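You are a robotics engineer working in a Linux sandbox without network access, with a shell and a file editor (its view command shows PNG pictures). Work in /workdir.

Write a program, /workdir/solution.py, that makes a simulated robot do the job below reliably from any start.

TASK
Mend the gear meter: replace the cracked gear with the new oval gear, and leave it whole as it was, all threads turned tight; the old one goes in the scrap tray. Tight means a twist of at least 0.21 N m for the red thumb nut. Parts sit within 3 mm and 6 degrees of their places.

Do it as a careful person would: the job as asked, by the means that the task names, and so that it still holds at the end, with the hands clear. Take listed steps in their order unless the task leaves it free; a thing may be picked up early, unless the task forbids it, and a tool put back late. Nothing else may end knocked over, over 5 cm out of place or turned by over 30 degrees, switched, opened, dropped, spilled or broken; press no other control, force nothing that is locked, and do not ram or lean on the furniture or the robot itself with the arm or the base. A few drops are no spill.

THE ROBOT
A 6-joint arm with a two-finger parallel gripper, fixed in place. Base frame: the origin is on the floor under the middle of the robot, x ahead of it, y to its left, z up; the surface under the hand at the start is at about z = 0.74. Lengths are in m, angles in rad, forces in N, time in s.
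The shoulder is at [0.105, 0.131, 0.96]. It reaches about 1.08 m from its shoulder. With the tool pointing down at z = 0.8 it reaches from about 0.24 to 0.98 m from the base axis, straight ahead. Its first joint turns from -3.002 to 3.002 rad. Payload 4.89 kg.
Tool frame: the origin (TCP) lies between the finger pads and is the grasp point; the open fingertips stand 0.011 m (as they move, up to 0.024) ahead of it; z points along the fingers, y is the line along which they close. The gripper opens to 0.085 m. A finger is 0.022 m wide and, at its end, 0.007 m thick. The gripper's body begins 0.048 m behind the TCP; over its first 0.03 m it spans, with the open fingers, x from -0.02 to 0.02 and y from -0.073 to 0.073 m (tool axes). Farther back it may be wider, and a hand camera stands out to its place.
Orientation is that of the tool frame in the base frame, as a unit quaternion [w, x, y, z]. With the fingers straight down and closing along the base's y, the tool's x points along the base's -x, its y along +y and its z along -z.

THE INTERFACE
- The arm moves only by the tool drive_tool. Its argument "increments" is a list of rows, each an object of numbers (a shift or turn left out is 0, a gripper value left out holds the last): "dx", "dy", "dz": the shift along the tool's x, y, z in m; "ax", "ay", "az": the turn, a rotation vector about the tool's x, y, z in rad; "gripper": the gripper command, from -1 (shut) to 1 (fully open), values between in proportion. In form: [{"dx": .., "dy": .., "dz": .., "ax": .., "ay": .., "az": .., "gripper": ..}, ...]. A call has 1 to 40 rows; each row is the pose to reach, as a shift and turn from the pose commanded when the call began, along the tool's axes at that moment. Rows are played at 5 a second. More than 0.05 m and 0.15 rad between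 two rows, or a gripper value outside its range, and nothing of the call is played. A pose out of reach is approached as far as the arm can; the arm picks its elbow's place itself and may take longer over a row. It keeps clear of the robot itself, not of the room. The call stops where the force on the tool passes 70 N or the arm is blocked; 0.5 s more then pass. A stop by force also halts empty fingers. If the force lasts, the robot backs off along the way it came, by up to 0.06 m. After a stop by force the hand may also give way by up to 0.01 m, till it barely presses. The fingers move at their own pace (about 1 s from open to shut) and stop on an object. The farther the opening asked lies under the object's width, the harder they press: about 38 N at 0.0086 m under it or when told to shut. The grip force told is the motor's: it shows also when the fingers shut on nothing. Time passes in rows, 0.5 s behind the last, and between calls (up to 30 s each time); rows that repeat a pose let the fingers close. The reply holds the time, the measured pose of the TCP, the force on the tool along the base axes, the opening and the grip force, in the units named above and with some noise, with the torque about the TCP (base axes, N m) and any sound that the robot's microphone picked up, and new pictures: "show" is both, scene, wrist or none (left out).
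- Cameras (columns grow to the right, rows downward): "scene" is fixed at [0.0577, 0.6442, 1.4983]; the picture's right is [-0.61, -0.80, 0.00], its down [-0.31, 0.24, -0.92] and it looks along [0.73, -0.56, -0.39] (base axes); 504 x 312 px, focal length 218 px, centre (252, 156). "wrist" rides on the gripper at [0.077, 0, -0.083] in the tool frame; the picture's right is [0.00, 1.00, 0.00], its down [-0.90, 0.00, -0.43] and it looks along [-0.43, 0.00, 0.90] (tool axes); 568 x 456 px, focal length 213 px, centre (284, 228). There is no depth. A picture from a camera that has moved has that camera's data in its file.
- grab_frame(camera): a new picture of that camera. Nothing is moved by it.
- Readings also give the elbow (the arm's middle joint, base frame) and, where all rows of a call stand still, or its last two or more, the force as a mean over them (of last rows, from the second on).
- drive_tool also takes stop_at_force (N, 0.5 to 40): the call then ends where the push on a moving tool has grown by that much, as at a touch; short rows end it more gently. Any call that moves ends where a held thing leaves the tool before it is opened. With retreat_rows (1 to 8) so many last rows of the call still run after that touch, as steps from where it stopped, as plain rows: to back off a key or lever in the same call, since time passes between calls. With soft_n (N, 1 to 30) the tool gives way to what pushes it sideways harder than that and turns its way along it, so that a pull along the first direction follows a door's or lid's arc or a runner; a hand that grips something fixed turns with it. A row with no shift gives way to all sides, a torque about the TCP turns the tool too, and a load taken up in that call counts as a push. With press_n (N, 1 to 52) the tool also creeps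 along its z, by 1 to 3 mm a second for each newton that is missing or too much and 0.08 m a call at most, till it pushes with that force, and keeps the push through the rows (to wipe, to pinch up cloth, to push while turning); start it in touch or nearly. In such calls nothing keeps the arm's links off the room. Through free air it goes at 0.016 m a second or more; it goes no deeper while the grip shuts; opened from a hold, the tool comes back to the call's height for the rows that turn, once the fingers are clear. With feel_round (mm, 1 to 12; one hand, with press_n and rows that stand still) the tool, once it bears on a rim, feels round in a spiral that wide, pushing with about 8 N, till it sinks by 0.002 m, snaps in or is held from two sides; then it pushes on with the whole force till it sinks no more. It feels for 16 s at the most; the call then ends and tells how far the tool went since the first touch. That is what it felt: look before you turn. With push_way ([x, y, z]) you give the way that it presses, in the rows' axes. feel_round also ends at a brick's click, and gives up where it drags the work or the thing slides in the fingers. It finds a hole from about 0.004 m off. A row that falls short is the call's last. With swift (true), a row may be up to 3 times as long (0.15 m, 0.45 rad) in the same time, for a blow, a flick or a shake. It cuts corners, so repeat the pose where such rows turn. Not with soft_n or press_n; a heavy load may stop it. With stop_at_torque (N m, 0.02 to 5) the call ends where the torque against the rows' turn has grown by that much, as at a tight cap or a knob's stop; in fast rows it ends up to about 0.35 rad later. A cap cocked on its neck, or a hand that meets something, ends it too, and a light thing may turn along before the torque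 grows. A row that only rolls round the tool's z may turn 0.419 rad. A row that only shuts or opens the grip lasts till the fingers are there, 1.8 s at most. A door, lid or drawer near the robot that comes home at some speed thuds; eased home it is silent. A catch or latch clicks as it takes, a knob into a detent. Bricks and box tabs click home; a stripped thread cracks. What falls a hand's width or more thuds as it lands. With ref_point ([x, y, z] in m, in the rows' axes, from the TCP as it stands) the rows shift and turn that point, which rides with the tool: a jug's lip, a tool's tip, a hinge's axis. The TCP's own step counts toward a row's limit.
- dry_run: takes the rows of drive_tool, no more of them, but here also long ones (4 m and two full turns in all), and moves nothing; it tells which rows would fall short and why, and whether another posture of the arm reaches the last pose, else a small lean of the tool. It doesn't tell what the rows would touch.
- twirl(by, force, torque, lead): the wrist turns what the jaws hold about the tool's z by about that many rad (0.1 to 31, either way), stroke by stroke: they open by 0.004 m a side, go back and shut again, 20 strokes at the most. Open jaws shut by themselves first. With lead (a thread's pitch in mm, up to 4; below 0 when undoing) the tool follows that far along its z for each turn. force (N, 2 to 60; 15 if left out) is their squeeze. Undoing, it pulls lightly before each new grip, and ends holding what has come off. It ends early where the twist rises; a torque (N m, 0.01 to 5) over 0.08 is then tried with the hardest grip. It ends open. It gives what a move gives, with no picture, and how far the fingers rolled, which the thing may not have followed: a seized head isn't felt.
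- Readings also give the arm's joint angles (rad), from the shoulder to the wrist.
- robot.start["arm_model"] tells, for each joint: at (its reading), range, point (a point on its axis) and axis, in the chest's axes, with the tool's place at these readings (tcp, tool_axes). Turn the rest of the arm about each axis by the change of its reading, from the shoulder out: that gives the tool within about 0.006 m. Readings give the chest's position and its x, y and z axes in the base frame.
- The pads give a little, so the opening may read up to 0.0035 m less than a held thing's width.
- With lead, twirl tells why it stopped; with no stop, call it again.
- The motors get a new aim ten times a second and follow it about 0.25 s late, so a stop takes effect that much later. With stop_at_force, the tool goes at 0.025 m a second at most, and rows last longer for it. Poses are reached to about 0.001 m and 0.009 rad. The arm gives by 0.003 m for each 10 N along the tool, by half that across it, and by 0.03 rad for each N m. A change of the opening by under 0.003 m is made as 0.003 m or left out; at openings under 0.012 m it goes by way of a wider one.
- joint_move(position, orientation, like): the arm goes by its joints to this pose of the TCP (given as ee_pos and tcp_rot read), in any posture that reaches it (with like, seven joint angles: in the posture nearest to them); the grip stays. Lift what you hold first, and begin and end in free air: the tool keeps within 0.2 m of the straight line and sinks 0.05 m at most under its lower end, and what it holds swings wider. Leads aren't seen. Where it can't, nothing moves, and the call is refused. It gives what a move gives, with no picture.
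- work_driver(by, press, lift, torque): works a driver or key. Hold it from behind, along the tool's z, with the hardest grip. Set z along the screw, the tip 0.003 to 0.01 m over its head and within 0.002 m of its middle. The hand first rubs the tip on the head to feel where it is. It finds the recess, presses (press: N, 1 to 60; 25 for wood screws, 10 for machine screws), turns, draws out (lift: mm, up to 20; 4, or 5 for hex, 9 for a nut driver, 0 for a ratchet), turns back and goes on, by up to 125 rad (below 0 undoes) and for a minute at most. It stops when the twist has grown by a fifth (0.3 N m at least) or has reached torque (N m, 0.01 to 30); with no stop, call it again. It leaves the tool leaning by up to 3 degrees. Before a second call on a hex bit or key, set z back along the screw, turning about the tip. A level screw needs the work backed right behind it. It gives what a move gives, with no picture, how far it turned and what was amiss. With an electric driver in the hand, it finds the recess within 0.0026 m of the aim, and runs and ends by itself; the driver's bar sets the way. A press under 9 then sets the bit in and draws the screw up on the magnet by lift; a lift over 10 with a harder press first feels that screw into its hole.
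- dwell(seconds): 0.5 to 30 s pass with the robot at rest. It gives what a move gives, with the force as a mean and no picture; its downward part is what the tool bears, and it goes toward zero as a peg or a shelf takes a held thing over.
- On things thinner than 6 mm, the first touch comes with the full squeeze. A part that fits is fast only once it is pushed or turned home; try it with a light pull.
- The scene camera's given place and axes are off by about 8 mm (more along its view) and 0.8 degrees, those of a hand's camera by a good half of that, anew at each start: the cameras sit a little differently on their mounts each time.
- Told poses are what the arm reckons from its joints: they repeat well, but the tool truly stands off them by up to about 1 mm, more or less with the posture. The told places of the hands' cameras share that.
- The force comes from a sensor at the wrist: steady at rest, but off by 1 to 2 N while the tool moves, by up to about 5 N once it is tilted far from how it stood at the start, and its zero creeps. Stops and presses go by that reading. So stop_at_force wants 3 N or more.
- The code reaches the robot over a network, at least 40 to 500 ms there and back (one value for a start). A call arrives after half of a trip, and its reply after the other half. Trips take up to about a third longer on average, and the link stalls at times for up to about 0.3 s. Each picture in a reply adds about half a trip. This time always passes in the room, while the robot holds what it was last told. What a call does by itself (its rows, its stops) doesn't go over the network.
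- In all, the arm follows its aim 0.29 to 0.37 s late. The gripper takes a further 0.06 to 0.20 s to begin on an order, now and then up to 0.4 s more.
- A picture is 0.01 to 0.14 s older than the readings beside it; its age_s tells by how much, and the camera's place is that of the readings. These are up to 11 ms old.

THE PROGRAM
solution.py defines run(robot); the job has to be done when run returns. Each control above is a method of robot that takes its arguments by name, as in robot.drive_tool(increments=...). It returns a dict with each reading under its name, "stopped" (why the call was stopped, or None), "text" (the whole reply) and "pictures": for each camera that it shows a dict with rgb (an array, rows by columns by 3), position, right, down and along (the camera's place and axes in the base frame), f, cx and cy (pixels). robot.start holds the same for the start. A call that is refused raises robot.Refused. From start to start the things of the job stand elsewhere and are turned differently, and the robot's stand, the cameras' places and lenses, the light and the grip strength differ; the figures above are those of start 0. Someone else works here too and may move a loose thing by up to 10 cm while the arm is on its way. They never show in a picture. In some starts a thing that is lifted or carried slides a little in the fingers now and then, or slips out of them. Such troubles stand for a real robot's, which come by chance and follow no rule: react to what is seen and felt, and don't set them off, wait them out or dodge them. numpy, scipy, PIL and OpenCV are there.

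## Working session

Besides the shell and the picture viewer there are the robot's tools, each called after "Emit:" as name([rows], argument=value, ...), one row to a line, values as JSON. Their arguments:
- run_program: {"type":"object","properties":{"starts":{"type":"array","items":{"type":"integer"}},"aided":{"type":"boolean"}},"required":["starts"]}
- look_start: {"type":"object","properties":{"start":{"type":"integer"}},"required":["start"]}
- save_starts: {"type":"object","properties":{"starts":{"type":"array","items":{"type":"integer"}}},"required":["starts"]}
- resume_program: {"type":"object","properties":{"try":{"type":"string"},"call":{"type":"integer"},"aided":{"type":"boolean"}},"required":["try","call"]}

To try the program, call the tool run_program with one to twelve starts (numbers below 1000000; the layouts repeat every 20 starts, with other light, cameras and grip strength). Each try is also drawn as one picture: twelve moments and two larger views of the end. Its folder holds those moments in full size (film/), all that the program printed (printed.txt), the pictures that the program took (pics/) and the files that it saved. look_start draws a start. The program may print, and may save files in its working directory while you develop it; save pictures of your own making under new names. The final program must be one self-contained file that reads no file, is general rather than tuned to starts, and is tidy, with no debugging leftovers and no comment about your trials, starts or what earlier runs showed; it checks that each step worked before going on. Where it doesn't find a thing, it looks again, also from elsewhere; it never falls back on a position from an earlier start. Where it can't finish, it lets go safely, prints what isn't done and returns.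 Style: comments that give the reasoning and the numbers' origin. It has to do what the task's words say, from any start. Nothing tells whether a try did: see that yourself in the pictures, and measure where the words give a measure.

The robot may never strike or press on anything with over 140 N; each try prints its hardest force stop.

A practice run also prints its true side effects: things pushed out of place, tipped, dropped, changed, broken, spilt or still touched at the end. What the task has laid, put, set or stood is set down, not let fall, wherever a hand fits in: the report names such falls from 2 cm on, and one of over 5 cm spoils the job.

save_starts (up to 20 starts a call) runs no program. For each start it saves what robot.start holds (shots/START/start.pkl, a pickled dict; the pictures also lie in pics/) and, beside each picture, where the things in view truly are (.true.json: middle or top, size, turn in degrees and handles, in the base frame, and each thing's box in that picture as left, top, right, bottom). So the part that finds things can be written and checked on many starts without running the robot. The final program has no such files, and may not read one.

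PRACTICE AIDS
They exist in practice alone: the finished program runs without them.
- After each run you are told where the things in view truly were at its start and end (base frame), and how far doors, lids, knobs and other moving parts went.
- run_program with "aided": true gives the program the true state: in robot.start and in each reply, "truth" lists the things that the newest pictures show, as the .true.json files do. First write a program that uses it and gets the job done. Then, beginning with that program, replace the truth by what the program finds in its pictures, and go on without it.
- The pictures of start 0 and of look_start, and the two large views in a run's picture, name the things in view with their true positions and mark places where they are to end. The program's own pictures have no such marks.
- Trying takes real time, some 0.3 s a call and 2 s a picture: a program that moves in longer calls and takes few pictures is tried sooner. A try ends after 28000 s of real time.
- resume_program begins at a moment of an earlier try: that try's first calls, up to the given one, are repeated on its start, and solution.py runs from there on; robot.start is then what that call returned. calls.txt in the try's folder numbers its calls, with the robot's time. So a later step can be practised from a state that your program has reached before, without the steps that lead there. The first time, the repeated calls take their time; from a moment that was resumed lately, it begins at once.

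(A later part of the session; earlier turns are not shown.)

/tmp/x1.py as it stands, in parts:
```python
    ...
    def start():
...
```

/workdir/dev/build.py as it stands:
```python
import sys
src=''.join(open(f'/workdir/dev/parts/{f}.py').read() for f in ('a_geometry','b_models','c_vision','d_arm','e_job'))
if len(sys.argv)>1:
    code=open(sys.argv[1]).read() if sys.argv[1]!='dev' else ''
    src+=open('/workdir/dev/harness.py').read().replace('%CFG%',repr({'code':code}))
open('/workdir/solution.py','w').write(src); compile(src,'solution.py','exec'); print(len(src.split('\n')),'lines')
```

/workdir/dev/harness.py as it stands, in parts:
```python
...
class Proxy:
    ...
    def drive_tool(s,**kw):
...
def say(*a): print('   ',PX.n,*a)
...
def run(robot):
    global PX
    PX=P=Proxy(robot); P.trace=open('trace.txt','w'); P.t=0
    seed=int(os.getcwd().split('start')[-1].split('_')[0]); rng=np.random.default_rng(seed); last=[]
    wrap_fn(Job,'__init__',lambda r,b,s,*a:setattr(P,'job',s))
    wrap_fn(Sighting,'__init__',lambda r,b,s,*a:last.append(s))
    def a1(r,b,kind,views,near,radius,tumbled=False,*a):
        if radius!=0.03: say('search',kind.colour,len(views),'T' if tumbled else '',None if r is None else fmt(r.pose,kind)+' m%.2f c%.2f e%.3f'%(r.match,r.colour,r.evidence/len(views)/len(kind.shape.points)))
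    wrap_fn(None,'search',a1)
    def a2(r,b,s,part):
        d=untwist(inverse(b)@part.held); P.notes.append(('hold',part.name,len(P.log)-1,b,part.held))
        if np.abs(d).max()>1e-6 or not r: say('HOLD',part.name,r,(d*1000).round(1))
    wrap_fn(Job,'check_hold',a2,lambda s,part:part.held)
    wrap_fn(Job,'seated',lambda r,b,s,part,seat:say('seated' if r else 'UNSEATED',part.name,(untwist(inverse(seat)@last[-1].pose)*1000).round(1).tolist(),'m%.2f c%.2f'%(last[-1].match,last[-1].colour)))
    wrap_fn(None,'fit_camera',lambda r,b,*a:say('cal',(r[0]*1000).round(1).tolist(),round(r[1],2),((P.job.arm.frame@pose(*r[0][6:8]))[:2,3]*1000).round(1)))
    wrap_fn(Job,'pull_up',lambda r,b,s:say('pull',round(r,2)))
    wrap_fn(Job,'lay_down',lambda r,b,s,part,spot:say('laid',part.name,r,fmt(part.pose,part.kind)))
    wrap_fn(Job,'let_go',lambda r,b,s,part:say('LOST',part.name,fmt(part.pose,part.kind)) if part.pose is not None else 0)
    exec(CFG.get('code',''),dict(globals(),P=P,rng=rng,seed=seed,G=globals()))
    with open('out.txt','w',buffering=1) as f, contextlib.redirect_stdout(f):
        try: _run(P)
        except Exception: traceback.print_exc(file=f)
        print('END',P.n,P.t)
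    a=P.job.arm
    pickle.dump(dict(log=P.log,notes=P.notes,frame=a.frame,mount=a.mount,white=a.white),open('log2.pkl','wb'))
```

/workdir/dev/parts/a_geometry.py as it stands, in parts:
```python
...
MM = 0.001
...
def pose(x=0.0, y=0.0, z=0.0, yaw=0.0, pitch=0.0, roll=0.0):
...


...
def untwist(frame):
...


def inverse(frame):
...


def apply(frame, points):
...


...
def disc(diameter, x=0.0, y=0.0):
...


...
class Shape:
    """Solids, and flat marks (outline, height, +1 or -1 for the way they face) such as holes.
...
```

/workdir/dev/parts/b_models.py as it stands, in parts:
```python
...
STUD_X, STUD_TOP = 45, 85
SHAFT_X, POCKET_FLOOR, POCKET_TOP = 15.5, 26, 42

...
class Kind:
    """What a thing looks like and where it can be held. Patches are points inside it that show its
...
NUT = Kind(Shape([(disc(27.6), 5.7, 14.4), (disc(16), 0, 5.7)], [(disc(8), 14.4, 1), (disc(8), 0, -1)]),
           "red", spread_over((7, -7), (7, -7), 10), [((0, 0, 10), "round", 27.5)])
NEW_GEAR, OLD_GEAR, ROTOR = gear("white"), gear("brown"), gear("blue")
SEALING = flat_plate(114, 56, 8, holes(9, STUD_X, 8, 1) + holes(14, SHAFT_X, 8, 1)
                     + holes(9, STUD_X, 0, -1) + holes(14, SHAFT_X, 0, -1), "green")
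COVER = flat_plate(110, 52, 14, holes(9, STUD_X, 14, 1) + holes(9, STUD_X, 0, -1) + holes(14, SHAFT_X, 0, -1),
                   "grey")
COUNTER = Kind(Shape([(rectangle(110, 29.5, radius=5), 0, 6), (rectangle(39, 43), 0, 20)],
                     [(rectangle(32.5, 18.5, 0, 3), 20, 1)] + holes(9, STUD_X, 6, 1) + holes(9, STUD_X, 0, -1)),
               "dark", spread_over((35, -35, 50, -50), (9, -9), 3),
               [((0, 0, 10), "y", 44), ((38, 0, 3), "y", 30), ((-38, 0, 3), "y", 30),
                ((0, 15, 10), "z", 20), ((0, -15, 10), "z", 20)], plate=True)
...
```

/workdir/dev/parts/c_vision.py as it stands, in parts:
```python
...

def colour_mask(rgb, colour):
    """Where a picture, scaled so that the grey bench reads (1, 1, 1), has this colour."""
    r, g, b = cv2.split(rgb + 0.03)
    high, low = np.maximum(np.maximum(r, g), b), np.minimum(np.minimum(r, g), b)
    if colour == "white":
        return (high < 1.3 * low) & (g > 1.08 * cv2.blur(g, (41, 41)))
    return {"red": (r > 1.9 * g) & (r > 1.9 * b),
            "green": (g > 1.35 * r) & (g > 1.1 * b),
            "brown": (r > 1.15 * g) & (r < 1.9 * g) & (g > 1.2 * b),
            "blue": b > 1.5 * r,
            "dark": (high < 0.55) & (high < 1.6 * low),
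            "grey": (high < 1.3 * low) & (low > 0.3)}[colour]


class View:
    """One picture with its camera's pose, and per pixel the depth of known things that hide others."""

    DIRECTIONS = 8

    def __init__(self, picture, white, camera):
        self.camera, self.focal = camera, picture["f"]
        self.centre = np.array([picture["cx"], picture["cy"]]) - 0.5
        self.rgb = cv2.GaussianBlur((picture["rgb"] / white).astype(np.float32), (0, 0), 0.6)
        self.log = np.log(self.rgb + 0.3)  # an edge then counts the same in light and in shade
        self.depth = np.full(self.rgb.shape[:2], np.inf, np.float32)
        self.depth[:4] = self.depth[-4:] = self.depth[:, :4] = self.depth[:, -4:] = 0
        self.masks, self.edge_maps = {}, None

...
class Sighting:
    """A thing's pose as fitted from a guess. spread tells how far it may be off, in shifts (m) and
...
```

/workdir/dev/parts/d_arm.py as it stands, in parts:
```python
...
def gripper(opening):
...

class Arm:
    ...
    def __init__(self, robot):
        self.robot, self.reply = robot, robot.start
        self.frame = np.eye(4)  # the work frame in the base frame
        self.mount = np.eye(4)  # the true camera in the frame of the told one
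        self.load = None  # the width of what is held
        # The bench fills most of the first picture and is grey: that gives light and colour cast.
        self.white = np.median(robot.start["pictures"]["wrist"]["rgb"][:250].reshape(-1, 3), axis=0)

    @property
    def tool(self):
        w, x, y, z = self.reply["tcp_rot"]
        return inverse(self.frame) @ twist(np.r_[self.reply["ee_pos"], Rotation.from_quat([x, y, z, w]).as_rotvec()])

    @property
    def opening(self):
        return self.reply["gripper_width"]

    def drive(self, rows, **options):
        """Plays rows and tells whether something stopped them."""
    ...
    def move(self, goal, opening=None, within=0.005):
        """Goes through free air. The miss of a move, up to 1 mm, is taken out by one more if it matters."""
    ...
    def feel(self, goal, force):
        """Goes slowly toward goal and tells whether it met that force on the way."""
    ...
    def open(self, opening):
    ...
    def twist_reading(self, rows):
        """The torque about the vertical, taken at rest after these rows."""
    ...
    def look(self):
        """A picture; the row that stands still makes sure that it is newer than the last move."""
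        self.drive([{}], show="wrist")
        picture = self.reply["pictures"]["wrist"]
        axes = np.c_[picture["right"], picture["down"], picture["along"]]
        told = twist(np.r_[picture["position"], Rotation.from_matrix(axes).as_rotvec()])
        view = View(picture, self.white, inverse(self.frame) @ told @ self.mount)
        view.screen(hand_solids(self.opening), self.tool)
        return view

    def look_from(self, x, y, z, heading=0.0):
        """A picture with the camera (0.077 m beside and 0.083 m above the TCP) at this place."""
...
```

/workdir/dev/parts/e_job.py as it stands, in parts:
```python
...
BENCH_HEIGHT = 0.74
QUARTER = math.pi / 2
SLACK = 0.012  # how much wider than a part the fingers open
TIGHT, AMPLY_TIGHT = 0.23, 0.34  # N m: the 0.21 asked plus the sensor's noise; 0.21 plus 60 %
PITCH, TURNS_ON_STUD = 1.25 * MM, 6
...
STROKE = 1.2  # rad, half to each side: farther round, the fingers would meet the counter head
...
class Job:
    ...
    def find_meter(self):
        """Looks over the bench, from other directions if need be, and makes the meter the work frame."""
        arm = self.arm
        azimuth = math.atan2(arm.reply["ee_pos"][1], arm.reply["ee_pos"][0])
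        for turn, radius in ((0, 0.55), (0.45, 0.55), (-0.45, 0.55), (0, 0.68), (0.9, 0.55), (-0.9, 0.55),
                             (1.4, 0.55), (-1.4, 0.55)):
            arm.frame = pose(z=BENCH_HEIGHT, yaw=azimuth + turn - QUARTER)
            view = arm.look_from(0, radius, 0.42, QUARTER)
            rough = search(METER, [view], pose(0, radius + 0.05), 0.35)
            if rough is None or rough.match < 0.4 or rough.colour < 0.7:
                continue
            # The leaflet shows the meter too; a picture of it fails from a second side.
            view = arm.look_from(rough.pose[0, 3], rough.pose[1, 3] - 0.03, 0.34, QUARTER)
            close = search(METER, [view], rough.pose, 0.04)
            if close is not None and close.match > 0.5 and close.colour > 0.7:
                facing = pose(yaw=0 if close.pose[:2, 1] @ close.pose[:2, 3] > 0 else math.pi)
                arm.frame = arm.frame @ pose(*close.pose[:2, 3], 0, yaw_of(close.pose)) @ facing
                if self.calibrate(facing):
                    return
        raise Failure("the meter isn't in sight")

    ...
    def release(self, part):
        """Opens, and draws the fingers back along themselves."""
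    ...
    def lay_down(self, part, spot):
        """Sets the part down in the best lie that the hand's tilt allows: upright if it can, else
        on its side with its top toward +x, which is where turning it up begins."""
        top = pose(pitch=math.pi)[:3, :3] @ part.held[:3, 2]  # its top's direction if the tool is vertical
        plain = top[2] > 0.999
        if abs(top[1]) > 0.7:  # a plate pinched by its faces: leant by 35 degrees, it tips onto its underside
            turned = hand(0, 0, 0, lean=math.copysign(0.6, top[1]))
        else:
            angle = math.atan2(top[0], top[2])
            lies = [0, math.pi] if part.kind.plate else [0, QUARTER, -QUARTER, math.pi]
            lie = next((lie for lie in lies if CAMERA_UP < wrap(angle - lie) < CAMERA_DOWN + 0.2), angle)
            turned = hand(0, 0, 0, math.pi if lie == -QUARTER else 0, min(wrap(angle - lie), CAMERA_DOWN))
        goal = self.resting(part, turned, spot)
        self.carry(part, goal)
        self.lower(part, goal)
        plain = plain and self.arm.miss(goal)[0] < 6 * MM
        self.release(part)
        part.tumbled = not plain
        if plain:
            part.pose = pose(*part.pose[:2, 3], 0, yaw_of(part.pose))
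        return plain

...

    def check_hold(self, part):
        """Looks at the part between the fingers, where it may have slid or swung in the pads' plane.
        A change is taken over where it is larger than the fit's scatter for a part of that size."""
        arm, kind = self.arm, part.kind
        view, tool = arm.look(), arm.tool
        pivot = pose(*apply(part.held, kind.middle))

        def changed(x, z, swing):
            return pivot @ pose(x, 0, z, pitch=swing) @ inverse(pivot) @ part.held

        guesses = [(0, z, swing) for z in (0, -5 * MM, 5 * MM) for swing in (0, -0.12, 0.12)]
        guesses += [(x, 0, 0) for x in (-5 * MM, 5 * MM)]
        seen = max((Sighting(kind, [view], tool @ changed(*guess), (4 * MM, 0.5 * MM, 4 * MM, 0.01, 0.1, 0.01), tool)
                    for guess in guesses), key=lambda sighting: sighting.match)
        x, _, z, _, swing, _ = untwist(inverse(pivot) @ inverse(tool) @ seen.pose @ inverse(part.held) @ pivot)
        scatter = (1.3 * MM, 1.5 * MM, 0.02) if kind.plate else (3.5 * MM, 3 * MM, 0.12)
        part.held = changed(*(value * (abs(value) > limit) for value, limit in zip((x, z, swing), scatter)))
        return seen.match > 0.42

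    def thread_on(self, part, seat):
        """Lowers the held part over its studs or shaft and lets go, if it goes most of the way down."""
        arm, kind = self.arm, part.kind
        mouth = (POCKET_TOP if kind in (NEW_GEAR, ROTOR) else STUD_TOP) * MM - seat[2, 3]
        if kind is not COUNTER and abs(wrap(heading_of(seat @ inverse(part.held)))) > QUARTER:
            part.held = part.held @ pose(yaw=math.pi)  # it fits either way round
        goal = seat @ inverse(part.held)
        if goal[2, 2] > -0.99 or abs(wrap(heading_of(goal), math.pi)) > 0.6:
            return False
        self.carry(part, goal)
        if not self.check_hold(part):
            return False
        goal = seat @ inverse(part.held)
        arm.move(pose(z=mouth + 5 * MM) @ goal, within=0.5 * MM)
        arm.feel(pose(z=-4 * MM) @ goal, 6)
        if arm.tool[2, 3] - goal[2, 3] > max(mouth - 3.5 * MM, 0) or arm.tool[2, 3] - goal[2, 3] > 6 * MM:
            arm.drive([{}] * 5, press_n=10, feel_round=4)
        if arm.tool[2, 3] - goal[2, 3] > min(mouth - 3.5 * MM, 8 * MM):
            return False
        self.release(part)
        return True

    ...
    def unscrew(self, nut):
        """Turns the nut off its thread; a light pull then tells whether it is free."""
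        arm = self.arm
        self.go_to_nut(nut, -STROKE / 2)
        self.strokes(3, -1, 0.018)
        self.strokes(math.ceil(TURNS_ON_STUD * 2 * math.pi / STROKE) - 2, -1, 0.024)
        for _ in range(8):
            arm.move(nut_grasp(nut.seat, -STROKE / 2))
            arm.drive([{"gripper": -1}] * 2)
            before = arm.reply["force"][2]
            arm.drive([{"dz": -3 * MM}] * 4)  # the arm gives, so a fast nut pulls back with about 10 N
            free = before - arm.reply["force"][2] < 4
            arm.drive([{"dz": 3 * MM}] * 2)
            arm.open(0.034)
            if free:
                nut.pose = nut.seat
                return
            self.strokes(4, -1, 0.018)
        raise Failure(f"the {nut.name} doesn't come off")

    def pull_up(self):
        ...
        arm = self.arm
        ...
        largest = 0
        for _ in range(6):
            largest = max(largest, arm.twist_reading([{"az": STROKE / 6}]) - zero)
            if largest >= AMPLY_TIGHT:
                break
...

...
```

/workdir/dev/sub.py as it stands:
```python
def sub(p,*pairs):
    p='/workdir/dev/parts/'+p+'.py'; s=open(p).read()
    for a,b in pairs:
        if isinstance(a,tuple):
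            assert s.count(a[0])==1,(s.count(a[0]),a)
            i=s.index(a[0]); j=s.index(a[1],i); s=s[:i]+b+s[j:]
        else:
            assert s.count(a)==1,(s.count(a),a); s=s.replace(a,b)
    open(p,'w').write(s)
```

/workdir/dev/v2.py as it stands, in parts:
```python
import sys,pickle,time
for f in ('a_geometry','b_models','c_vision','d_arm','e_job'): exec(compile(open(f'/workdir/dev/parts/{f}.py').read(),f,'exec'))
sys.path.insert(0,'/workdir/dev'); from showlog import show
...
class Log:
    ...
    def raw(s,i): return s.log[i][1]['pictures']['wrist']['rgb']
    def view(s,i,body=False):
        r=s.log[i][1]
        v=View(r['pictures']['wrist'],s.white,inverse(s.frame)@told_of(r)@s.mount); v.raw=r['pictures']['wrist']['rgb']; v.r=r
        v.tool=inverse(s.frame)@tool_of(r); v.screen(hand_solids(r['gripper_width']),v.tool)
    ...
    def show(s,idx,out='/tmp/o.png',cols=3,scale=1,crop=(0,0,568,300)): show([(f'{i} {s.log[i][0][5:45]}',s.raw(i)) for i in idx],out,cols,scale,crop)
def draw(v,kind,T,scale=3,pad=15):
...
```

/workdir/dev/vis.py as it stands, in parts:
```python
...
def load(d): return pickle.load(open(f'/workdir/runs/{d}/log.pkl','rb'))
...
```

View /tmp/o.png

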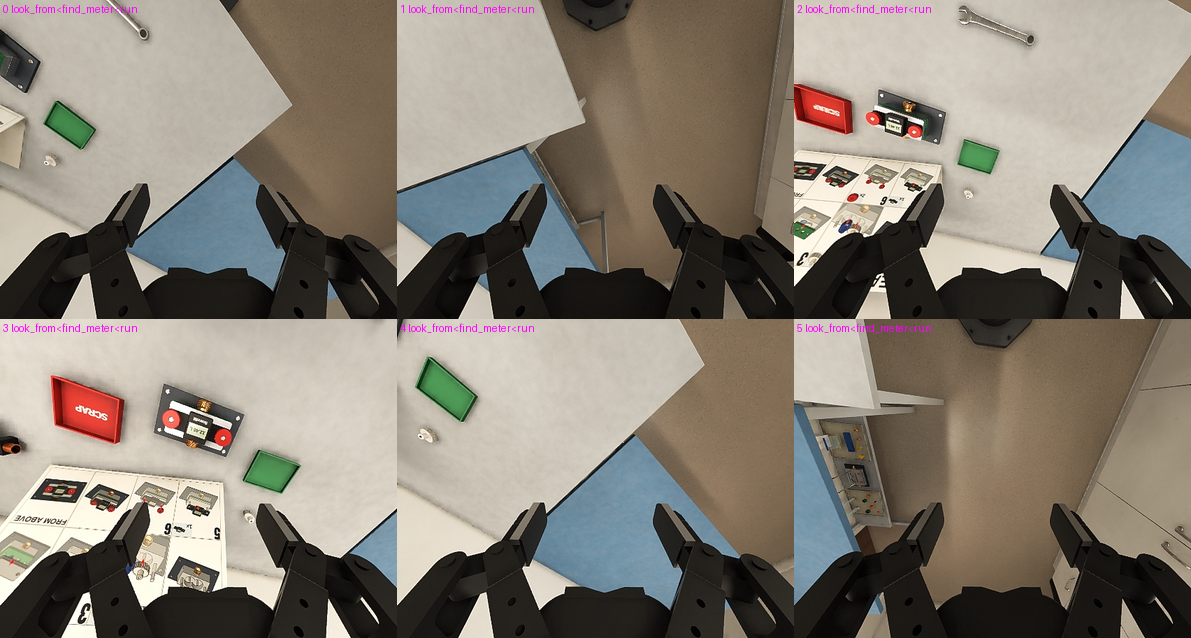

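View /tmp/o2.png

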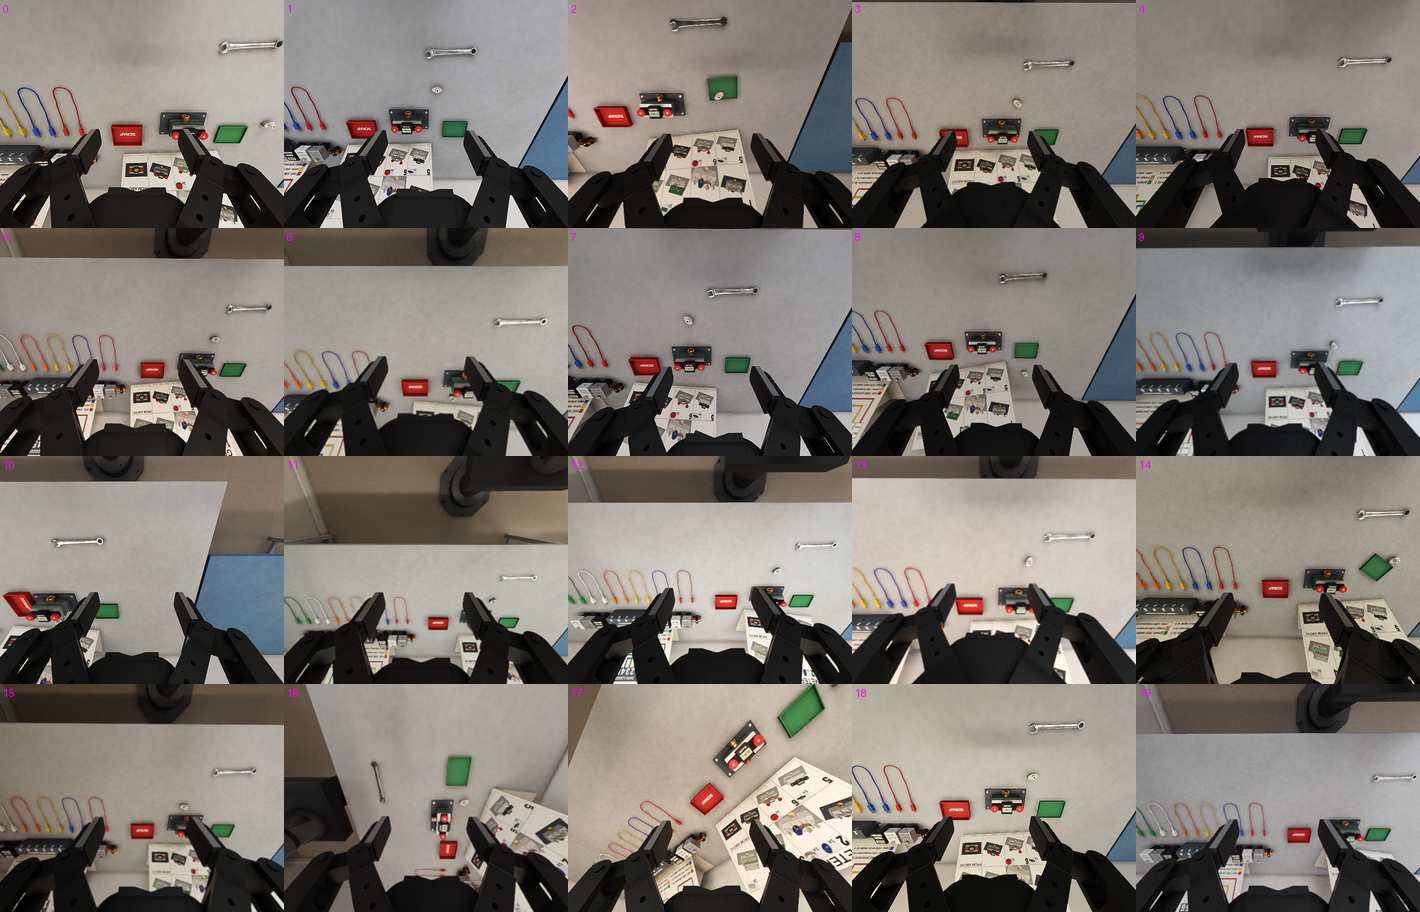

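```bash
cd /workdir && cat > /tmp/a.py <<'E'
exec(open('/workdir/dev/v2.py').read())
def white_of(rgb):
    px=rgb[:rgb.shape[0]//2].reshape(-1,3).astype(float); b=px.min(1); return np.median(px[b>=np.percentile(b,60)],0)
for d in ('019_start104','019_start108','016_start101'):
    L=Log(d); print(L.white,[(int(np.median(L.raw(i)[:250,:,1])),int(white_of(L.raw(i))[1])) for i in range(0,min(len(L.log),50),1+len(L.log)//25)])
    print(np.array([white_of(L.raw(i))/white_of(L.raw(i))[1] for i in range(0,len(L.log),1+len(L.log)//8)])[:,::2].T)
import json
for i in range(20):
    s=pickle.load(open(f'/workdir/shots/{i}/start.pkl','rb')); p=s['pictures']['scene']
    rgb=p['rgb']; px=rgb.reshape(-1,3).astype(float); b=px.min(1); w=np.median(px[b>=np.percentile(b,60)],0)
    r,c=np.nonzero(colour_mask((rgb/w).astype(np.float32),'red'))
    rays=np.c_[c-p['cx'],r-p['cy'],0*r+p['f']]@np.array([p['right'],p['down'],p['along']])
    pts=p['position']+rays*((0.74-p['position'][2])/rays[:,2])[:,None]; R=np.hypot(*pts[:,:2].T); k=(R>.4)&(R<1)&(rays[:,2]<0)
    import glob; T=json.load(open(glob.glob(f'/workdir/shots/{i}/pics/*scene*.true.json')[0])); T=T if isinstance(T,list) else T['things']
    c=[t for t in T if 'counter' in t['name']][0]['centre']
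    print(i,len(r),k.sum(),round(np.median(np.arctan2(pts[k,1],pts[k,0]))-math.atan2(c[1],c[0]),2),end=' | ')
E
python3 /tmp/a.py
```

```text
[144. 141. 128.] [(133, 141), (134, 146), (126, 142), (121, 129), (134, 141), (126, 138), (131, 146), (129, 138), (101, 117), (143, 155), (113, 124), (116, 129), (123, 135), (135, 144), (120, 129), (117, 128), (138, 150)]
[[1.02 1.03 1.03 1.03 1.04 1.03 1.03 1.03]
 [0.91 0.9  0.9  0.9  0.9  0.89 0.9  0.91]]
[142. 123.  99.] [(176, 184), (111, 187), (194, 203), (201, 210), (192, 201), (108, 140)]
[[1.04 1.03 1.03 1.03 1.03 1.09]
 [0.93 0.94 0.94 0.93 0.94 0.86]]
[107. 109. 110.] [(106, 116), (120, 132), (92, 110), (102, 116), (112, 120), (111, 128), (102, 143), (116, 125), (108, 121), (101, 112), (108, 123), (99, 109), (112, 125), (113, 122), (109, 119), (107, 117), (137, 144)]
[[0.97 0.98 0.99 0.97 0.98 0.98 0.97 0.98]
 [1.02 1.01 1.   1.02 1.02 1.01 1.03 1.02]]
0 372 367 -0.31 | 1 829 729 -0.26 | 2 914 798 -0.26 | 3 834 678 -0.24 | 4 1123 1123 -0.28 | 5 787 761 -0.24 | 6 946 826 -0.23 | 7 1493 1219 -0.24 | 8 647 606 -0.27 | 9 888 782 -0.3 | 10 875 810 -0.15 | 11 340 295 -0.21 | 12 438 437 -0.29 | 13 497 458 -0.24 | 14 707 678 -0.26 | 15 488 397 -0.27 | 16 1726 1720 -0.31 | 17 237 233 -0.26 | 18 696 592 -0.22 | 19 814 676 -0.28 | 
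```

```bash
cd /workdir && cat > /tmp/e.py <<'E'
exec(open('/workdir/dev/sub.py').read())
sub('c_vision',
('''def colour_mask(rgb, colour):
    """Where a picture, scaled so that the grey bench reads (1, 1, 1), has this colour."""''',
'''def balanced(rgb):
    """The picture scaled so that the grey bench reads about (1, 1, 1), whatever the light and the
    colour cast. The bench makes up the paler half of the rows above the fingers."""
    pixels = rgb[:len(rgb) * 11 // 20].reshape(-1, 3)
    paleness = pixels.min(1)
    return (rgb / (0.93 * np.median(pixels[paleness >= np.median(paleness)], axis=0))).astype(np.float32)


def colour_mask(rgb, colour):
    """Where a balanced picture has this colour."""'''),
('picture, white, camera):','picture, camera):'),
('(picture["rgb"] / white).astype(np.float32)','balanced(picture["rgb"])'),
('''class View:''','''def bearing_of_red(picture, height):
    """The direction from the base to the red things within reach on the bench, or None."""
    rows, columns = np.nonzero(colour_mask(balanced(picture["rgb"]), "red"))
    rays = np.c_[columns - picture["cx"], rows - picture["cy"], 0 * rows + picture["f"]]
    rays = rays @ np.array([picture["right"], picture["down"], picture["along"]])
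    rays = rays[rays[:, 2] < 0]
    x, y, _ = (picture["position"] + rays * (height - picture["position"][2]) / rays[:, 2:]).T
    near = np.abs(np.hypot(x, y) - 0.7) < 0.3
    return np.median(np.arctan2(y, x)[near]) if near.sum() > 30 else None


class View:'''))
sub('d_arm',(('        # The bench fills most','\n    @property\n    def tool'),''),('View(picture, self.white, ','View(picture, '))
sub('e_job',
(('        azimuth = math.atan2(arm.reply','            view = arm.look_from(0, radius'),'''        bearing = bearing_of_red(arm.reply["pictures"]["scene"], BENCH_HEIGHT)  # the nuts and the scrap tray
        if bearing is None:
            bearing = math.atan2(arm.reply["ee_pos"][1], arm.reply["ee_pos"][0])
        for turn, radius in ((0, 0.55), (0.3, 0.58), (0.2, 0.68), (-0.3, 0.55), (-0.8, 0.55), (0, 0.48),
                             (0.8, 0.55)):
            arm.frame = pose(z=BENCH_HEIGHT, yaw=bearing + turn - QUARTER)
'''),
('rough.match < 0.4 or rough.colour < 0.7','rough.match < 0.4 or rough.colour < 0.6'),('close.colour > 0.7','close.colour > 0.6'),
('''        for _ in range(6):
            largest = max(largest, arm.twist_reading([{"az": STROKE / 6}]) - zero)''','''        for _ in range(8):
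            largest = max(largest, arm.twist_reading([{"az": STROKE / 8}]) - zero)'''),
('0.23, 0.34  # N m: the 0.21 asked plus the sensor\'s noise; 0.21 plus 60 %','0.23, 0.33  # N m: the 0.21 asked plus the sensor\'s noise, and half as much again'))
for p in ('dev/harness.py',): s=open(p).read().replace(',white=a.white',''); open(p,'w').write(s)
s=open('dev/v2.py').read().replace("s.white,inverse","inverse"); open('dev/v2.py','w').write(s)
E
python3 /tmp/e.py; cat > /tmp/a.py <<'E'
exec(open('/workdir/dev/v2.py').read())
import glob
items=[]
for d in sorted(glob.glob('/workdir/runs/019_*')):
    L=Log(d.split('/')[-1])
    for _,name,i,b,a in L.notes:
        kind={'n':NEW_GEAR,'s':SEALING,'b':COVER,'c':COUNTER,'l':NUT,'r':NUT}[name[0]]
        v=L.view(i); same=Sighting(kind,[v],v.tool@b,(.7*MM,.5*MM,.7*MM,.01,.01,.01),v.tool)
        free=max((Sighting(kind,[v],v.tool@pose(x,0,z)@b,(4*MM,.5*MM,4*MM,.01,.1,.01),v.tool) for x,z in((0,0),(0,.005),(0,-.005))),key=lambda s:s.match)
        pv=pose(*apply(b,kind.middle)); f=lambda s:(untwist(inverse(pv)@inverse(v.tool)@s.pose@inverse(b)@pv)[[0,2,4]]*1000).round(1)
        if name[0] in 'nlc': print(d[-3:],name[:7],f(same),'%.2f'%same.match,f(free),'%.2f'%free.match)
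        if name[0]=='n' or d[-3:]=='105' and name[0]=='c': items.append((d[-3:],draw(v,kind,v.tool@b,3 if name[0]=='n' else 1)))
show(items,'/tmp/o.png',4)
E
python3 /tmp/a.py
```

```text
104 new gea [ 0.2  0.2 -0.4] 0.67 [-0.1  0.9 29.9] 0.67
104 counter [-0.1  0.4  0.7] 0.76 [-0.2  0.6  0.3] 0.77
104 left nu [ 0.4  0.1 -1. ] 0.68 [ 1.6 -1.3 22.7] 0.68
105 new gea [ 0.2 -0.  -1.6] 0.66 [ 1.  -1.2 -7.3] 0.66
105 counter [ 0.4  1.5 -3.3] 0.70 [-0.1  3.9  7.2] 0.79
105 left nu [0.2 0.1 1.4] 0.71 [ 1.3 -1.2 65.9] 0.74
106 new gea [ 0.2  0.2 -0.4] 0.58 [-0.2  0.6  4. ] 0.59
106 counter [0.4 0.2 0.3] 0.68 [0.4 0.2 1.3] 0.69
106 left nu [-0.2 -0.1  3.3] 0.61 [ 1.4 -1.6 78.2] 0.68
107 new gea [-0.2 -0.  -0.1] 0.53 [-0.5  0.4  1.6] 0.53
107 counter [1.  0.4 0.3] 0.65 [1.  0.4 2.1] 0.64
107 left nu [-0.4 -0.1  2.6] 0.61 [ 0.1 -0.6 69.1] 0.65
109 new gea [0.  0.1 0.8] 0.57 [-2.   2.8 40. ] 0.58
109 counter [0.4 0.2 0.1] 0.65 [ 0.4  0.3 -1.9] 0.65
109 left nu [-0.3 -0.3  1.8] 0.59 [ 1.  -1.2 87.6] 0.67
110 new gea [-0.   0.1 -2. ] 0.58 [  0.2  -0.5 -37.4] 0.60
110 counter [-0.1  0.1 -5.2] 0.73 [-0.1  0.2 -7. ] 0.73
110 left nu [ 0.  -0.3  0.3] 0.67 [ 1.1 -1.5 23.2] 0.69
117 new gea [0.1 0.4 0.6] 0.63 [-1.3  2.4  9. ] 0.66
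117 counter [-0.1  0.1  7.5] 0.73 [-0.1  0.1 13.8] 0.74
117 left nu [ 0.3 -0.1 -0.9] 0.71 [ 1.4 -1.6 13.1] 0.72
```

View /tmp/o.png

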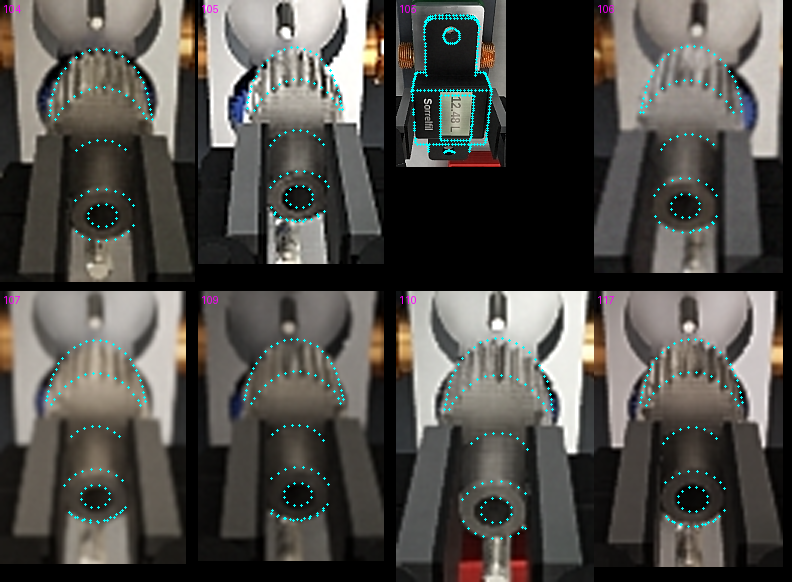

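```bash
cd /workdir && sed -n 170,182p runs/016_start102/trace.txt | cut -c1-150; grep -n "thread_on" runs/019_start110/trace.txt | cut -c1-140 | grep feel; cat > /tmp/a.py <<'E'
exec(open('/workdir/dev/v2.py').read())
L=Log('019_start110'); idx=[i for i,(t,r) in enumerate(L.log)]
i0=[n[2] for n in L.notes if n[1]=='new gear'][0]
items=[]
for i in range(i0-9,i0):
    v=L.view(i); S=Kind(Shape([(disc(5,-15.5),26,42),(disc(5,-15.5),42,50),(disc(8,45),42,70),(disc(8,-45),42,70)]),'grey',[(0,0,0)])
    print(i,L.log[i][0],v.camera[:3,3]*1000)
    if abs(v.camera[0,3])<.2 and abs(v.camera[1,3])<.2:
        items.append((str(i),draw(v,S,np.eye(4),5)))
        items.append((str(i),draw(v,Kind(Shape([(disc(1,45),42,70),(disc(1,-45),42,70)]),'grey',[(0,0,0)]),np.eye(4),5)))
show(items[:8],'/tmp/o.png',4)
E
python3 /tmp/a.py
```

```text
170 499 feel<take<bring<put_on [-222.8, -39.7, 46.3] h41 F[-0.1, -0.1, -0.1] w24.8 
171 501 close_on<take<bring<put_on [-222.8, -39.6, 46.5] h41 F[0.0, -0.1, 0.4] w12.9 
172 503 move<carry<thread_on<deliver [-222.4, -40.2, 140.7] h41 F[-0.2, -0.8, -0.6] w12.9 
173 505 move<carry<thread_on<deliver [-15.1, 0.1, 141.3] h1 F[0.1, 0.2, -0.1] w12.9 
174 506 look<check_hold<ch2<thread_on [-15.1, 0.1, 141.2] h1 F[0.0, 0.3, -0.2] w12.9  PIC25
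175 507 move<thread_on<deliver<bring [-19.6, 1.1, 89.1] h1 F[0.0, -0.1, 0.8] w12.9 
176 508 move<thread_on<deliver<bring [-19.8, -0.1, 88.3] h1 F[0.7, 0.8, 0.2] w12.9 
177 510 move<thread_on<deliver<bring [-19.5, 0.1, 88.4] h0 F[-0.3, 1.3, -0.2] w12.9 
178 511 feel<thread_on<deliver<bring [-20.0, 0.7, 87.0] h1 F[-0.5, 2.6, -0.4] w12.9 stopped in row 4: the force on the tool changed by as much a
179 516 thread_on<deliver<bring<put_on [-18.4, 0.3, 68.1] h1 F[0.3, 0.8, -0.2] w12.9 stopped in row 5: it sank and bears again, or is held from t
180 517 open<release<thread_on<deliver [-18.4, 0.3, 68.1] h1 F[-0.2, 0.2, -0.3] w24.8 
181 519 move<release<thread_on<deliver [-22.9, 0.9, 102.6] h1 F[-0.1, 0.0, -0.9] w24.8 
182 520 move<travel<look_from<views_of [-23.0, 0.3, 124.8] h1 F[-0.2, -0.3, -1.0] w24.8 
182:182 538 feel<thread_on<deliver<bring [-15.4, 0.1, 67.9] h0 t0 F[0.1, 0.3, 1.1] w12.8 stopped in row 14: the force on the tool changed b
215:215 594 feel<thread_on<deliver<bring [0.1, 0.2, 64.2] h0 t0 F[0.1, 0.2, 0.4] w56.0 stopped in row 27: the force on the tool changed b
238:238 638 feel<thread_on<deliver<bring [-0.4, 0.2, 72.2] h0 t0 F[-0.1, 0.1, 0.0] w52.0 stopped in row 23: the force on the tool changed b
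265:265 684 feel<thread_on<deliver<bring [-0.4, 0.1, 88.0] h-0 t0 F[-0.1, 0.2, 0.3] w44.0 stopped in row 16: the force on the tool changed b
287:287 722 feel<thread_on<deliver<bring [-44.8, 0.7, 103.1] h-0 t0 F[-0.2, 0.2, 0.8] w27.2 stopped in row 10: the force on the tool changed
370:370 936 feel<thread_on<deliver<bring [44.9, 0.5, 103.6] h-0 t0 F[-0.2, 0.3, 0.1] w27.2 stopped in row 10: the force on the tool changed 
16 look<look_from<views_of<look_at [147.4    6.8  203.28]
17 look<look_from<views_of<look_at [ 76.78 -14.55 203.68]
18 look<deliver<bring<scrap [142.3   75.84 218.87]
19 look<look_from<views_of<look_at [147.91   7.25 204.27]
20 look<look_from<views_of<look_at [ 77.53 -13.76 203.3 ]
21 look<look_from<choose_spot<put_on [  47.19 -186.12  333.9 ]
22 look<look_from<views_of<look_at [ 23.48  99.58 203.59]
23 look<look_from<views_of<look_at [-46.93  79.92 204.29]
24 look<take<bring<put_on [ 58.42  35.9  142.97]
```

View /tmp/o.png

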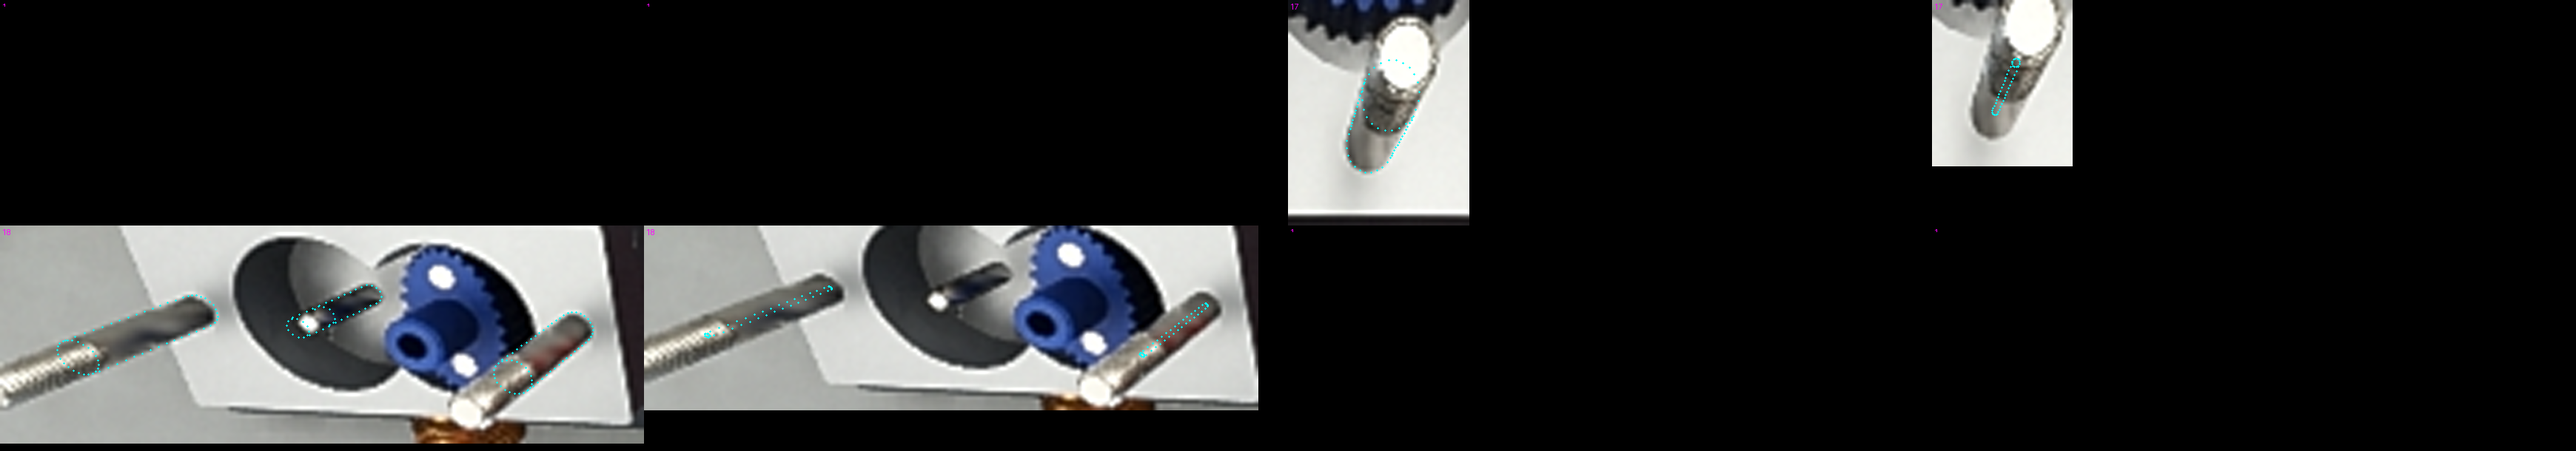

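```bash
cd /workdir && cat > /tmp/e.py <<'E'
exec(open('/workdir/dev/sub.py').read())
sub('b_models',('SHAFT_X, POCKET_FLOOR, POCKET_TOP = 15.5, 26, 42','SHAFT_X, SHAFT_TOP, POCKET_FLOOR, POCKET_TOP = 15.5, 47, 26, 42'))
sub('e_job',
(('    def check_hold','    def thread_on'),'''    def check_hold(self, part):
        """Looks at the part between the fingers, where it may have slid or swung in the pads' plane.
        A change counts where it fits clearly better and exceeds the fit's scatter for that part."""
        arm, kind = self.arm, part.kind
        view, tool = arm.look(), arm.tool
        pivot = pose(*apply(part.held, kind.middle))

        def changed(x, z, swing):
            return pivot @ pose(x, 0, z, pitch=swing) @ inverse(pivot) @ part.held

        def fitted(guess, shift, swing):
            return Sighting(kind, [view], tool @ changed(*guess), (shift, 0.5 * MM, shift, 0.01, swing, 0.01), tool)

        same = fitted((0, 0, 0), 0.7 * MM, 0.01)
        guesses = [(0, z, swing) for z in (0, -5 * MM, 5 * MM, 10 * MM) for swing in (0, -0.12, 0.12)]
        guesses += [(x, 0, 0) for x in (-5 * MM, 5 * MM)]
        seen = max((fitted(guess, 4 * MM, 0.1) for guess in guesses), key=lambda sighting: sighting.match)
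        if seen.match > same.match + 0.05:
            x, _, z, _, swing, _ = untwist(inverse(tool @ pivot) @ seen.pose @ inverse(part.held) @ pivot)
            scatter = (1.3 * MM, 1.5 * MM, 0.02) if kind.plate else (3 * MM, 3 * MM, 0.12)
            part.held = changed(*(value * (abs(value) > limit) for value, limit in zip((x, z, swing), scatter)))
        return seen.match > 0.42

'''),
('(POCKET_TOP if kind in','(SHAFT_TOP if kind in'),
(('        arm.move(pose(z=mouth + 5 * MM)','        self.release(part)\n        return True'),'''        arm.move(pose(z=mouth + 7 * MM) @ goal, within=0.5 * MM)
        arm.feel(pose(z=-4 * MM) @ goal, 6)
        home = goal[2, 3] + min(mouth / 2, 6 * MM)  # a slide too small to be seen may leave it that short
        if arm.tool[2, 3] > home:  # it bears on a rim, or on the shoulder below the studs' thread
            arm.drive([{}] * 5, press_n=10, feel_round=4)
        if arm.tool[2, 3] > home:
            return False
'''))
E
python3 /tmp/e.py; cat > dev/inj.py <<'E'
state={'n':{}}
PROB=0.45
def hook(kw,names):
    job=P.job; part=next((p for p in job.parts if p.held is not None),None)
    if part is None or not job.arm.load or names[:2]!=['move','carry']: return
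    rows=kw['increments']; lift=abs(rows[-1].get('dx',0))+abs(rows[-1].get('dy',0))<0.01
    key=(part.name,'thread_on' in names)
    if state['n'].get(key) or rng.random()>(0.1 if lift else PROB): return
    state['n'][key]=1; k=max(1,int(len(rows)*rng.random()))
    P.r.drive_tool(increments=rows[:k]); P.r.drive_tool(increments=[{'gripper':gripper(job.arm.opening+0.012)}]*3)
    say('INJECT',part.name)
    return {'increments':[{'gripper':-1}]*2}
P.hook=hook
def skip(s,nut): pass
Job.tighten=skip
E
python3 dev/build.py dev/inj.py
```

```text
1436 lines
```

Emit:
run_program(starts=[108,111,112,113,114,115], aided=true)

```text
start 108: the program ran to its end; ended at 1184 s after 509 calls; force stops 0; side effects: none; picture: runs/020_start108/film.png
truly, at the start (base frame, m): oval gear middle [0.855, 0.203, 0.755], turned 62.0 degrees; sealing plate middle [0.67, -0.01, 0.786], turned -90.0 degrees; bearing cover middle [0.67, -0.01, 0.797], turned -90.0 degrees; counter head middle [0.67, -0.01, 0.814], turned -90.0 degrees; red thumb nut middle [0.67, 0.035, 0.818], turned -90.0 degrees; red thumb nut middle [0.67, -0.055, 0.818], turned -90.0 degrees; scrap tray top [0.72, -0.225, 0.744], turned -90.0 degrees; spanner middle [0.41, 0.145, 0.744], turned -87.0 degrees
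truly, at the end (base frame, m): sealing plate middle [0.67, -0.01, 0.786], turned -90.0 degrees; bearing cover middle [0.669, -0.01, 0.797], turned -90.0 degrees; counter head middle [0.669, -0.01, 0.814], turned -90.0 degrees; red thumb nut middle [0.67, 0.035, 0.825], turned -42.0 degrees; red thumb nut middle [0.67, -0.055, 0.825], turned -163.0 degrees; cracked gear middle [0.72, -0.225, 0.759], turned -89.0 degrees; scrap tray top [0.72, -0.225, 0.744], turned -90.0 degrees; scrap tray middle [0.72, -0.225, 0.751], turned -90.0 degrees; gear meter leaflet middle [0.952, -0.083, 0.873], turned -86.0 degrees; green spares tray middle [0.72, 0.195, 0.745], turned -90.0 degrees; spanner middle [0.41, 0.145, 0.744], turned -87.0 degrees; red plug middle [0.708, -0.41, 0.746], turned -90.0 degrees; red lead middle [0.601, -0.442, 0.743]

start 111: the program ran to its end; ended at 1079 s after 483 calls; force stops 0; side effects: none; picture: runs/020_start111/film.png
truly, at the start (base frame, m): oval gear middle [0.647, 0.009, 0.755], turned -54.0 degrees; sealing plate middle [0.77, -0.06, 0.786], turned -90.0 degrees; bearing cover middle [0.77, -0.06, 0.797], turned -90.0 degrees; counter head middle [0.77, -0.06, 0.814], turned -90.0 degrees; red thumb nut middle [0.77, -0.015, 0.818], turned -90.0 degrees; red thumb nut middle [0.77, -0.105, 0.818], turned -90.0 degrees; scrap tray top [0.82, -0.275, 0.744], turned -90.0 degrees; spanner middle [0.51, 0.095, 0.744], turned -87.0 degrees
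truly, at the end (base frame, m): sealing plate middle [0.77, -0.06, 0.786], turned -90.0 degrees; bearing cover middle [0.77, -0.06, 0.797], turned 90.0 degrees; counter head middle [0.77, -0.06, 0.814], turned -90.0 degrees; red thumb nut middle [0.77, -0.015, 0.825], turned -102.0 degrees; red thumb nut middle [0.77, -0.105, 0.825], turned -10.0 degrees; cracked gear middle [0.82, -0.275, 0.759], turned -89.0 degrees; scrap tray top [0.82, -0.275, 0.744], turned -90.0 degrees; scrap tray middle [0.82, -0.275, 0.751], turned -90.0 degrees; green spares tray middle [0.82, 0.145, 0.745], turned -90.0 degrees; gear meter leaflet middle [1.034, 0.074, 0.873], turned -91.0 degrees; spanner middle [0.51, 0.095, 0.744], turned -87.0 degrees; red plug middle [0.808, -0.46, 0.746], turned -90.0 degrees; red lead middle [0.701, -0.492, 0.743]

start 112: the program ran to its end; ended at 1443 s after 584 calls; force stops 0; side effects: none; picture: runs/020_start112/film.png
truly, at the start (base frame, m): oval gear middle [0.528, 0.056, 0.755], turned 128.0 degrees; sealing plate middle [0.67, 0.04, 0.786], turned -90.0 degrees; bearing cover middle [0.67, 0.04, 0.797], turned -90.0 degrees; counter head middle [0.67, 0.04, 0.814], turned -90.0 degrees; red thumb nut middle [0.67, 0.085, 0.818], turned -90.0 degrees; red thumb nut middle [0.67, -0.005, 0.818], turned -90.0 degrees; scrap tray top [0.72, -0.175, 0.744], turned -90.0 degrees; spanner middle [0.41, 0.195, 0.744], turned -87.0 degrees; green spares tray middle [0.72, 0.245, 0.745], turned -90.0 degrees
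truly, at the end (base frame, m): sealing plate middle [0.67, 0.04, 0.786], turned -90.0 degrees; bearing cover middle [0.67, 0.04, 0.797], turned -90.0 degrees; counter head middle [0.67, 0.04, 0.814], turned -90.0 degrees; red thumb nut middle [0.67, 0.085, 0.825], turned -8.0 degrees; red thumb nut middle [0.67, -0.005, 0.825], turned 82.0 degrees; cracked gear middle [0.716, -0.175, 0.759], turned -89.0 degrees; scrap tray top [0.72, -0.175, 0.744], turned -90.0 degrees; scrap tray middle [0.72, -0.175, 0.751], turned -90.0 degrees; gear meter leaflet middle [0.907, 0.127, 0.873], turned -99.0 degrees; green spares tray middle [0.72, 0.245, 0.745], turned -90.0 degrees; spanner middle [0.41, 0.195, 0.744], turned -87.0 degrees; red plug middle [0.708, -0.36, 0.746], turned -90.0 degrees; red lead middle [0.601, -0.392, 0.743]

start 113: the program ran to its end; ended at 1166 s after 526 calls; force stops 0; side effects: none; picture: runs/020_start113/film.png
truly, at the start (base frame, m): oval gear middle [0.547, 0.017, 0.755], turned -13.0 degrees; sealing plate middle [0.72, -0.01, 0.786], turned -90.0 degrees; bearing cover middle [0.72, -0.01, 0.797], turned -90.0 degrees; counter head middle [0.72, -0.01, 0.814], turned -90.0 degrees; scrap tray top [0.77, -0.225, 0.744], turned -90.0 degrees
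truly, at the end (base frame, m): sealing plate middle [0.72, -0.01, 0.786], turned -90.0 degrees; bearing cover middle [0.72, -0.009, 0.797], turned 90.0 degrees; counter head middle [0.721, -0.01, 0.814], turned -90.0 degrees; red thumb nut middle [0.72, 0.035, 0.825], turned -38.0 degrees; red thumb nut middle [0.72, -0.055, 0.825], turned 0.0 degrees; cracked gear middle [0.771, -0.224, 0.755], turned 0.0 degrees; scrap tray top [0.77, -0.225, 0.744], turned -90.0 degrees; scrap tray middle [0.77, -0.225, 0.751], turned -90.0 degrees; gear meter leaflet middle [0.97, -0.018, 0.873], turned -88.0 degrees; green spares tray middle [0.77, 0.195, 0.745], turned -90.0 degrees; spanner middle [0.46, 0.145, 0.744], turned -87.0 degrees; red plug middle [0.758, -0.41, 0.746], turned -90.0 degrees; red lead middle [0.651, -0.442, 0.743]

start 114: the program ran to its end; ended at 1404 s after 560 calls; force stops 0; side effects: none; picture: runs/020_start114/film.png
truly, at the start (base frame, m): oval gear middle [0.525, 0.204, 0.755], turned -63.0 degrees; sealing plate middle [0.62, -0.06, 0.786], turned -90.0 degrees; bearing cover middle [0.62, -0.06, 0.797], turned -90.0 degrees; counter head middle [0.62, -0.06, 0.814], turned -90.0 degrees; red thumb nut middle [0.62, -0.015, 0.818], turned -90.0 degrees; red thumb nut middle [0.62, -0.105, 0.818], turned -90.0 degrees; scrap tray top [0.67, -0.275, 0.744], turned -90.0 degrees; red lead middle [0.551, -0.492, 0.743]
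truly, at the end (base frame, m): sealing plate middle [0.621, -0.06, 0.786], turned -90.0 degrees; bearing cover middle [0.62, -0.06, 0.797], turned 90.0 degrees; counter head middle [0.62, -0.06, 0.814], turned -90.0 degrees; red thumb nut middle [0.62, -0.015, 0.825], turned -25.0 degrees; red thumb nut middle [0.62, -0.105, 0.825], turned -26.0 degrees; cracked gear middle [0.67, -0.275, 0.759], turned -91.0 degrees; scrap tray top [0.67, -0.275, 0.744], turned -90.0 degrees; scrap tray middle [0.67, -0.275, 0.751], turned -90.0 degrees; gear meter leaflet middle [0.847, 0.057, 0.873], turned -85.0 degrees; green spares tray middle [0.565, 0.153, 0.745], turned -122.0 degrees; spanner middle [0.36, 0.095, 0.744], turned -87.0 degrees; red plug middle [0.658, -0.46, 0.746], turned -90.0 degrees; red lead middle [0.551, -0.492, 0.743]

start 115: the program ran to its end; ended at 1030 s after 348 calls; force stops 0; side effects: none; picture: runs/020_start115/film.png
truly, at the start (base frame, m): oval gear middle [0.668, 0.017, 0.755], turned 73.0 degrees; sealing plate middle [0.77, 0.04, 0.786], turned -90.0 degrees; bearing cover middle [0.77, 0.04, 0.797], turned -90.0 degrees; counter head middle [0.77, 0.04, 0.814], turned -90.0 degrees; red thumb nut middle [0.77, 0.085, 0.818], turned -90.0 degrees; red thumb nut middle [0.77, -0.005, 0.818], turned -90.0 degrees; scrap tray top [0.82, -0.175, 0.744], turned -90.0 degrees; spanner middle [0.51, 0.195, 0.744], turned -87.0 degrees
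truly, at the end (base frame, m): oval gear middle [0.639, 0.005, 0.755], turned 66.0 degrees; magnet rotor middle [0.77, 0.025, 0.781], turned 0.0 degrees; sealing plate middle [0.77, 0.04, 0.786], turned -90.0 degrees; bearing cover middle [0.681, 0.053, 0.751], turned -64.0 degrees; counter head middle [0.645, -0.082, 0.75], turned -90.0 degrees; red thumb nut middle [0.554, 0.075, 0.748], turned -9.0 degrees; red thumb nut middle [0.564, 0.006, 0.748], turned -34.0 degrees; cracked gear middle [0.77, 0.056, 0.781], turned -90.0 degrees; spanner middle [0.51, 0.195, 0.744], turned -87.0 degrees; green spares tray middle [0.82, 0.245, 0.745], turned -90.0 degrees
```

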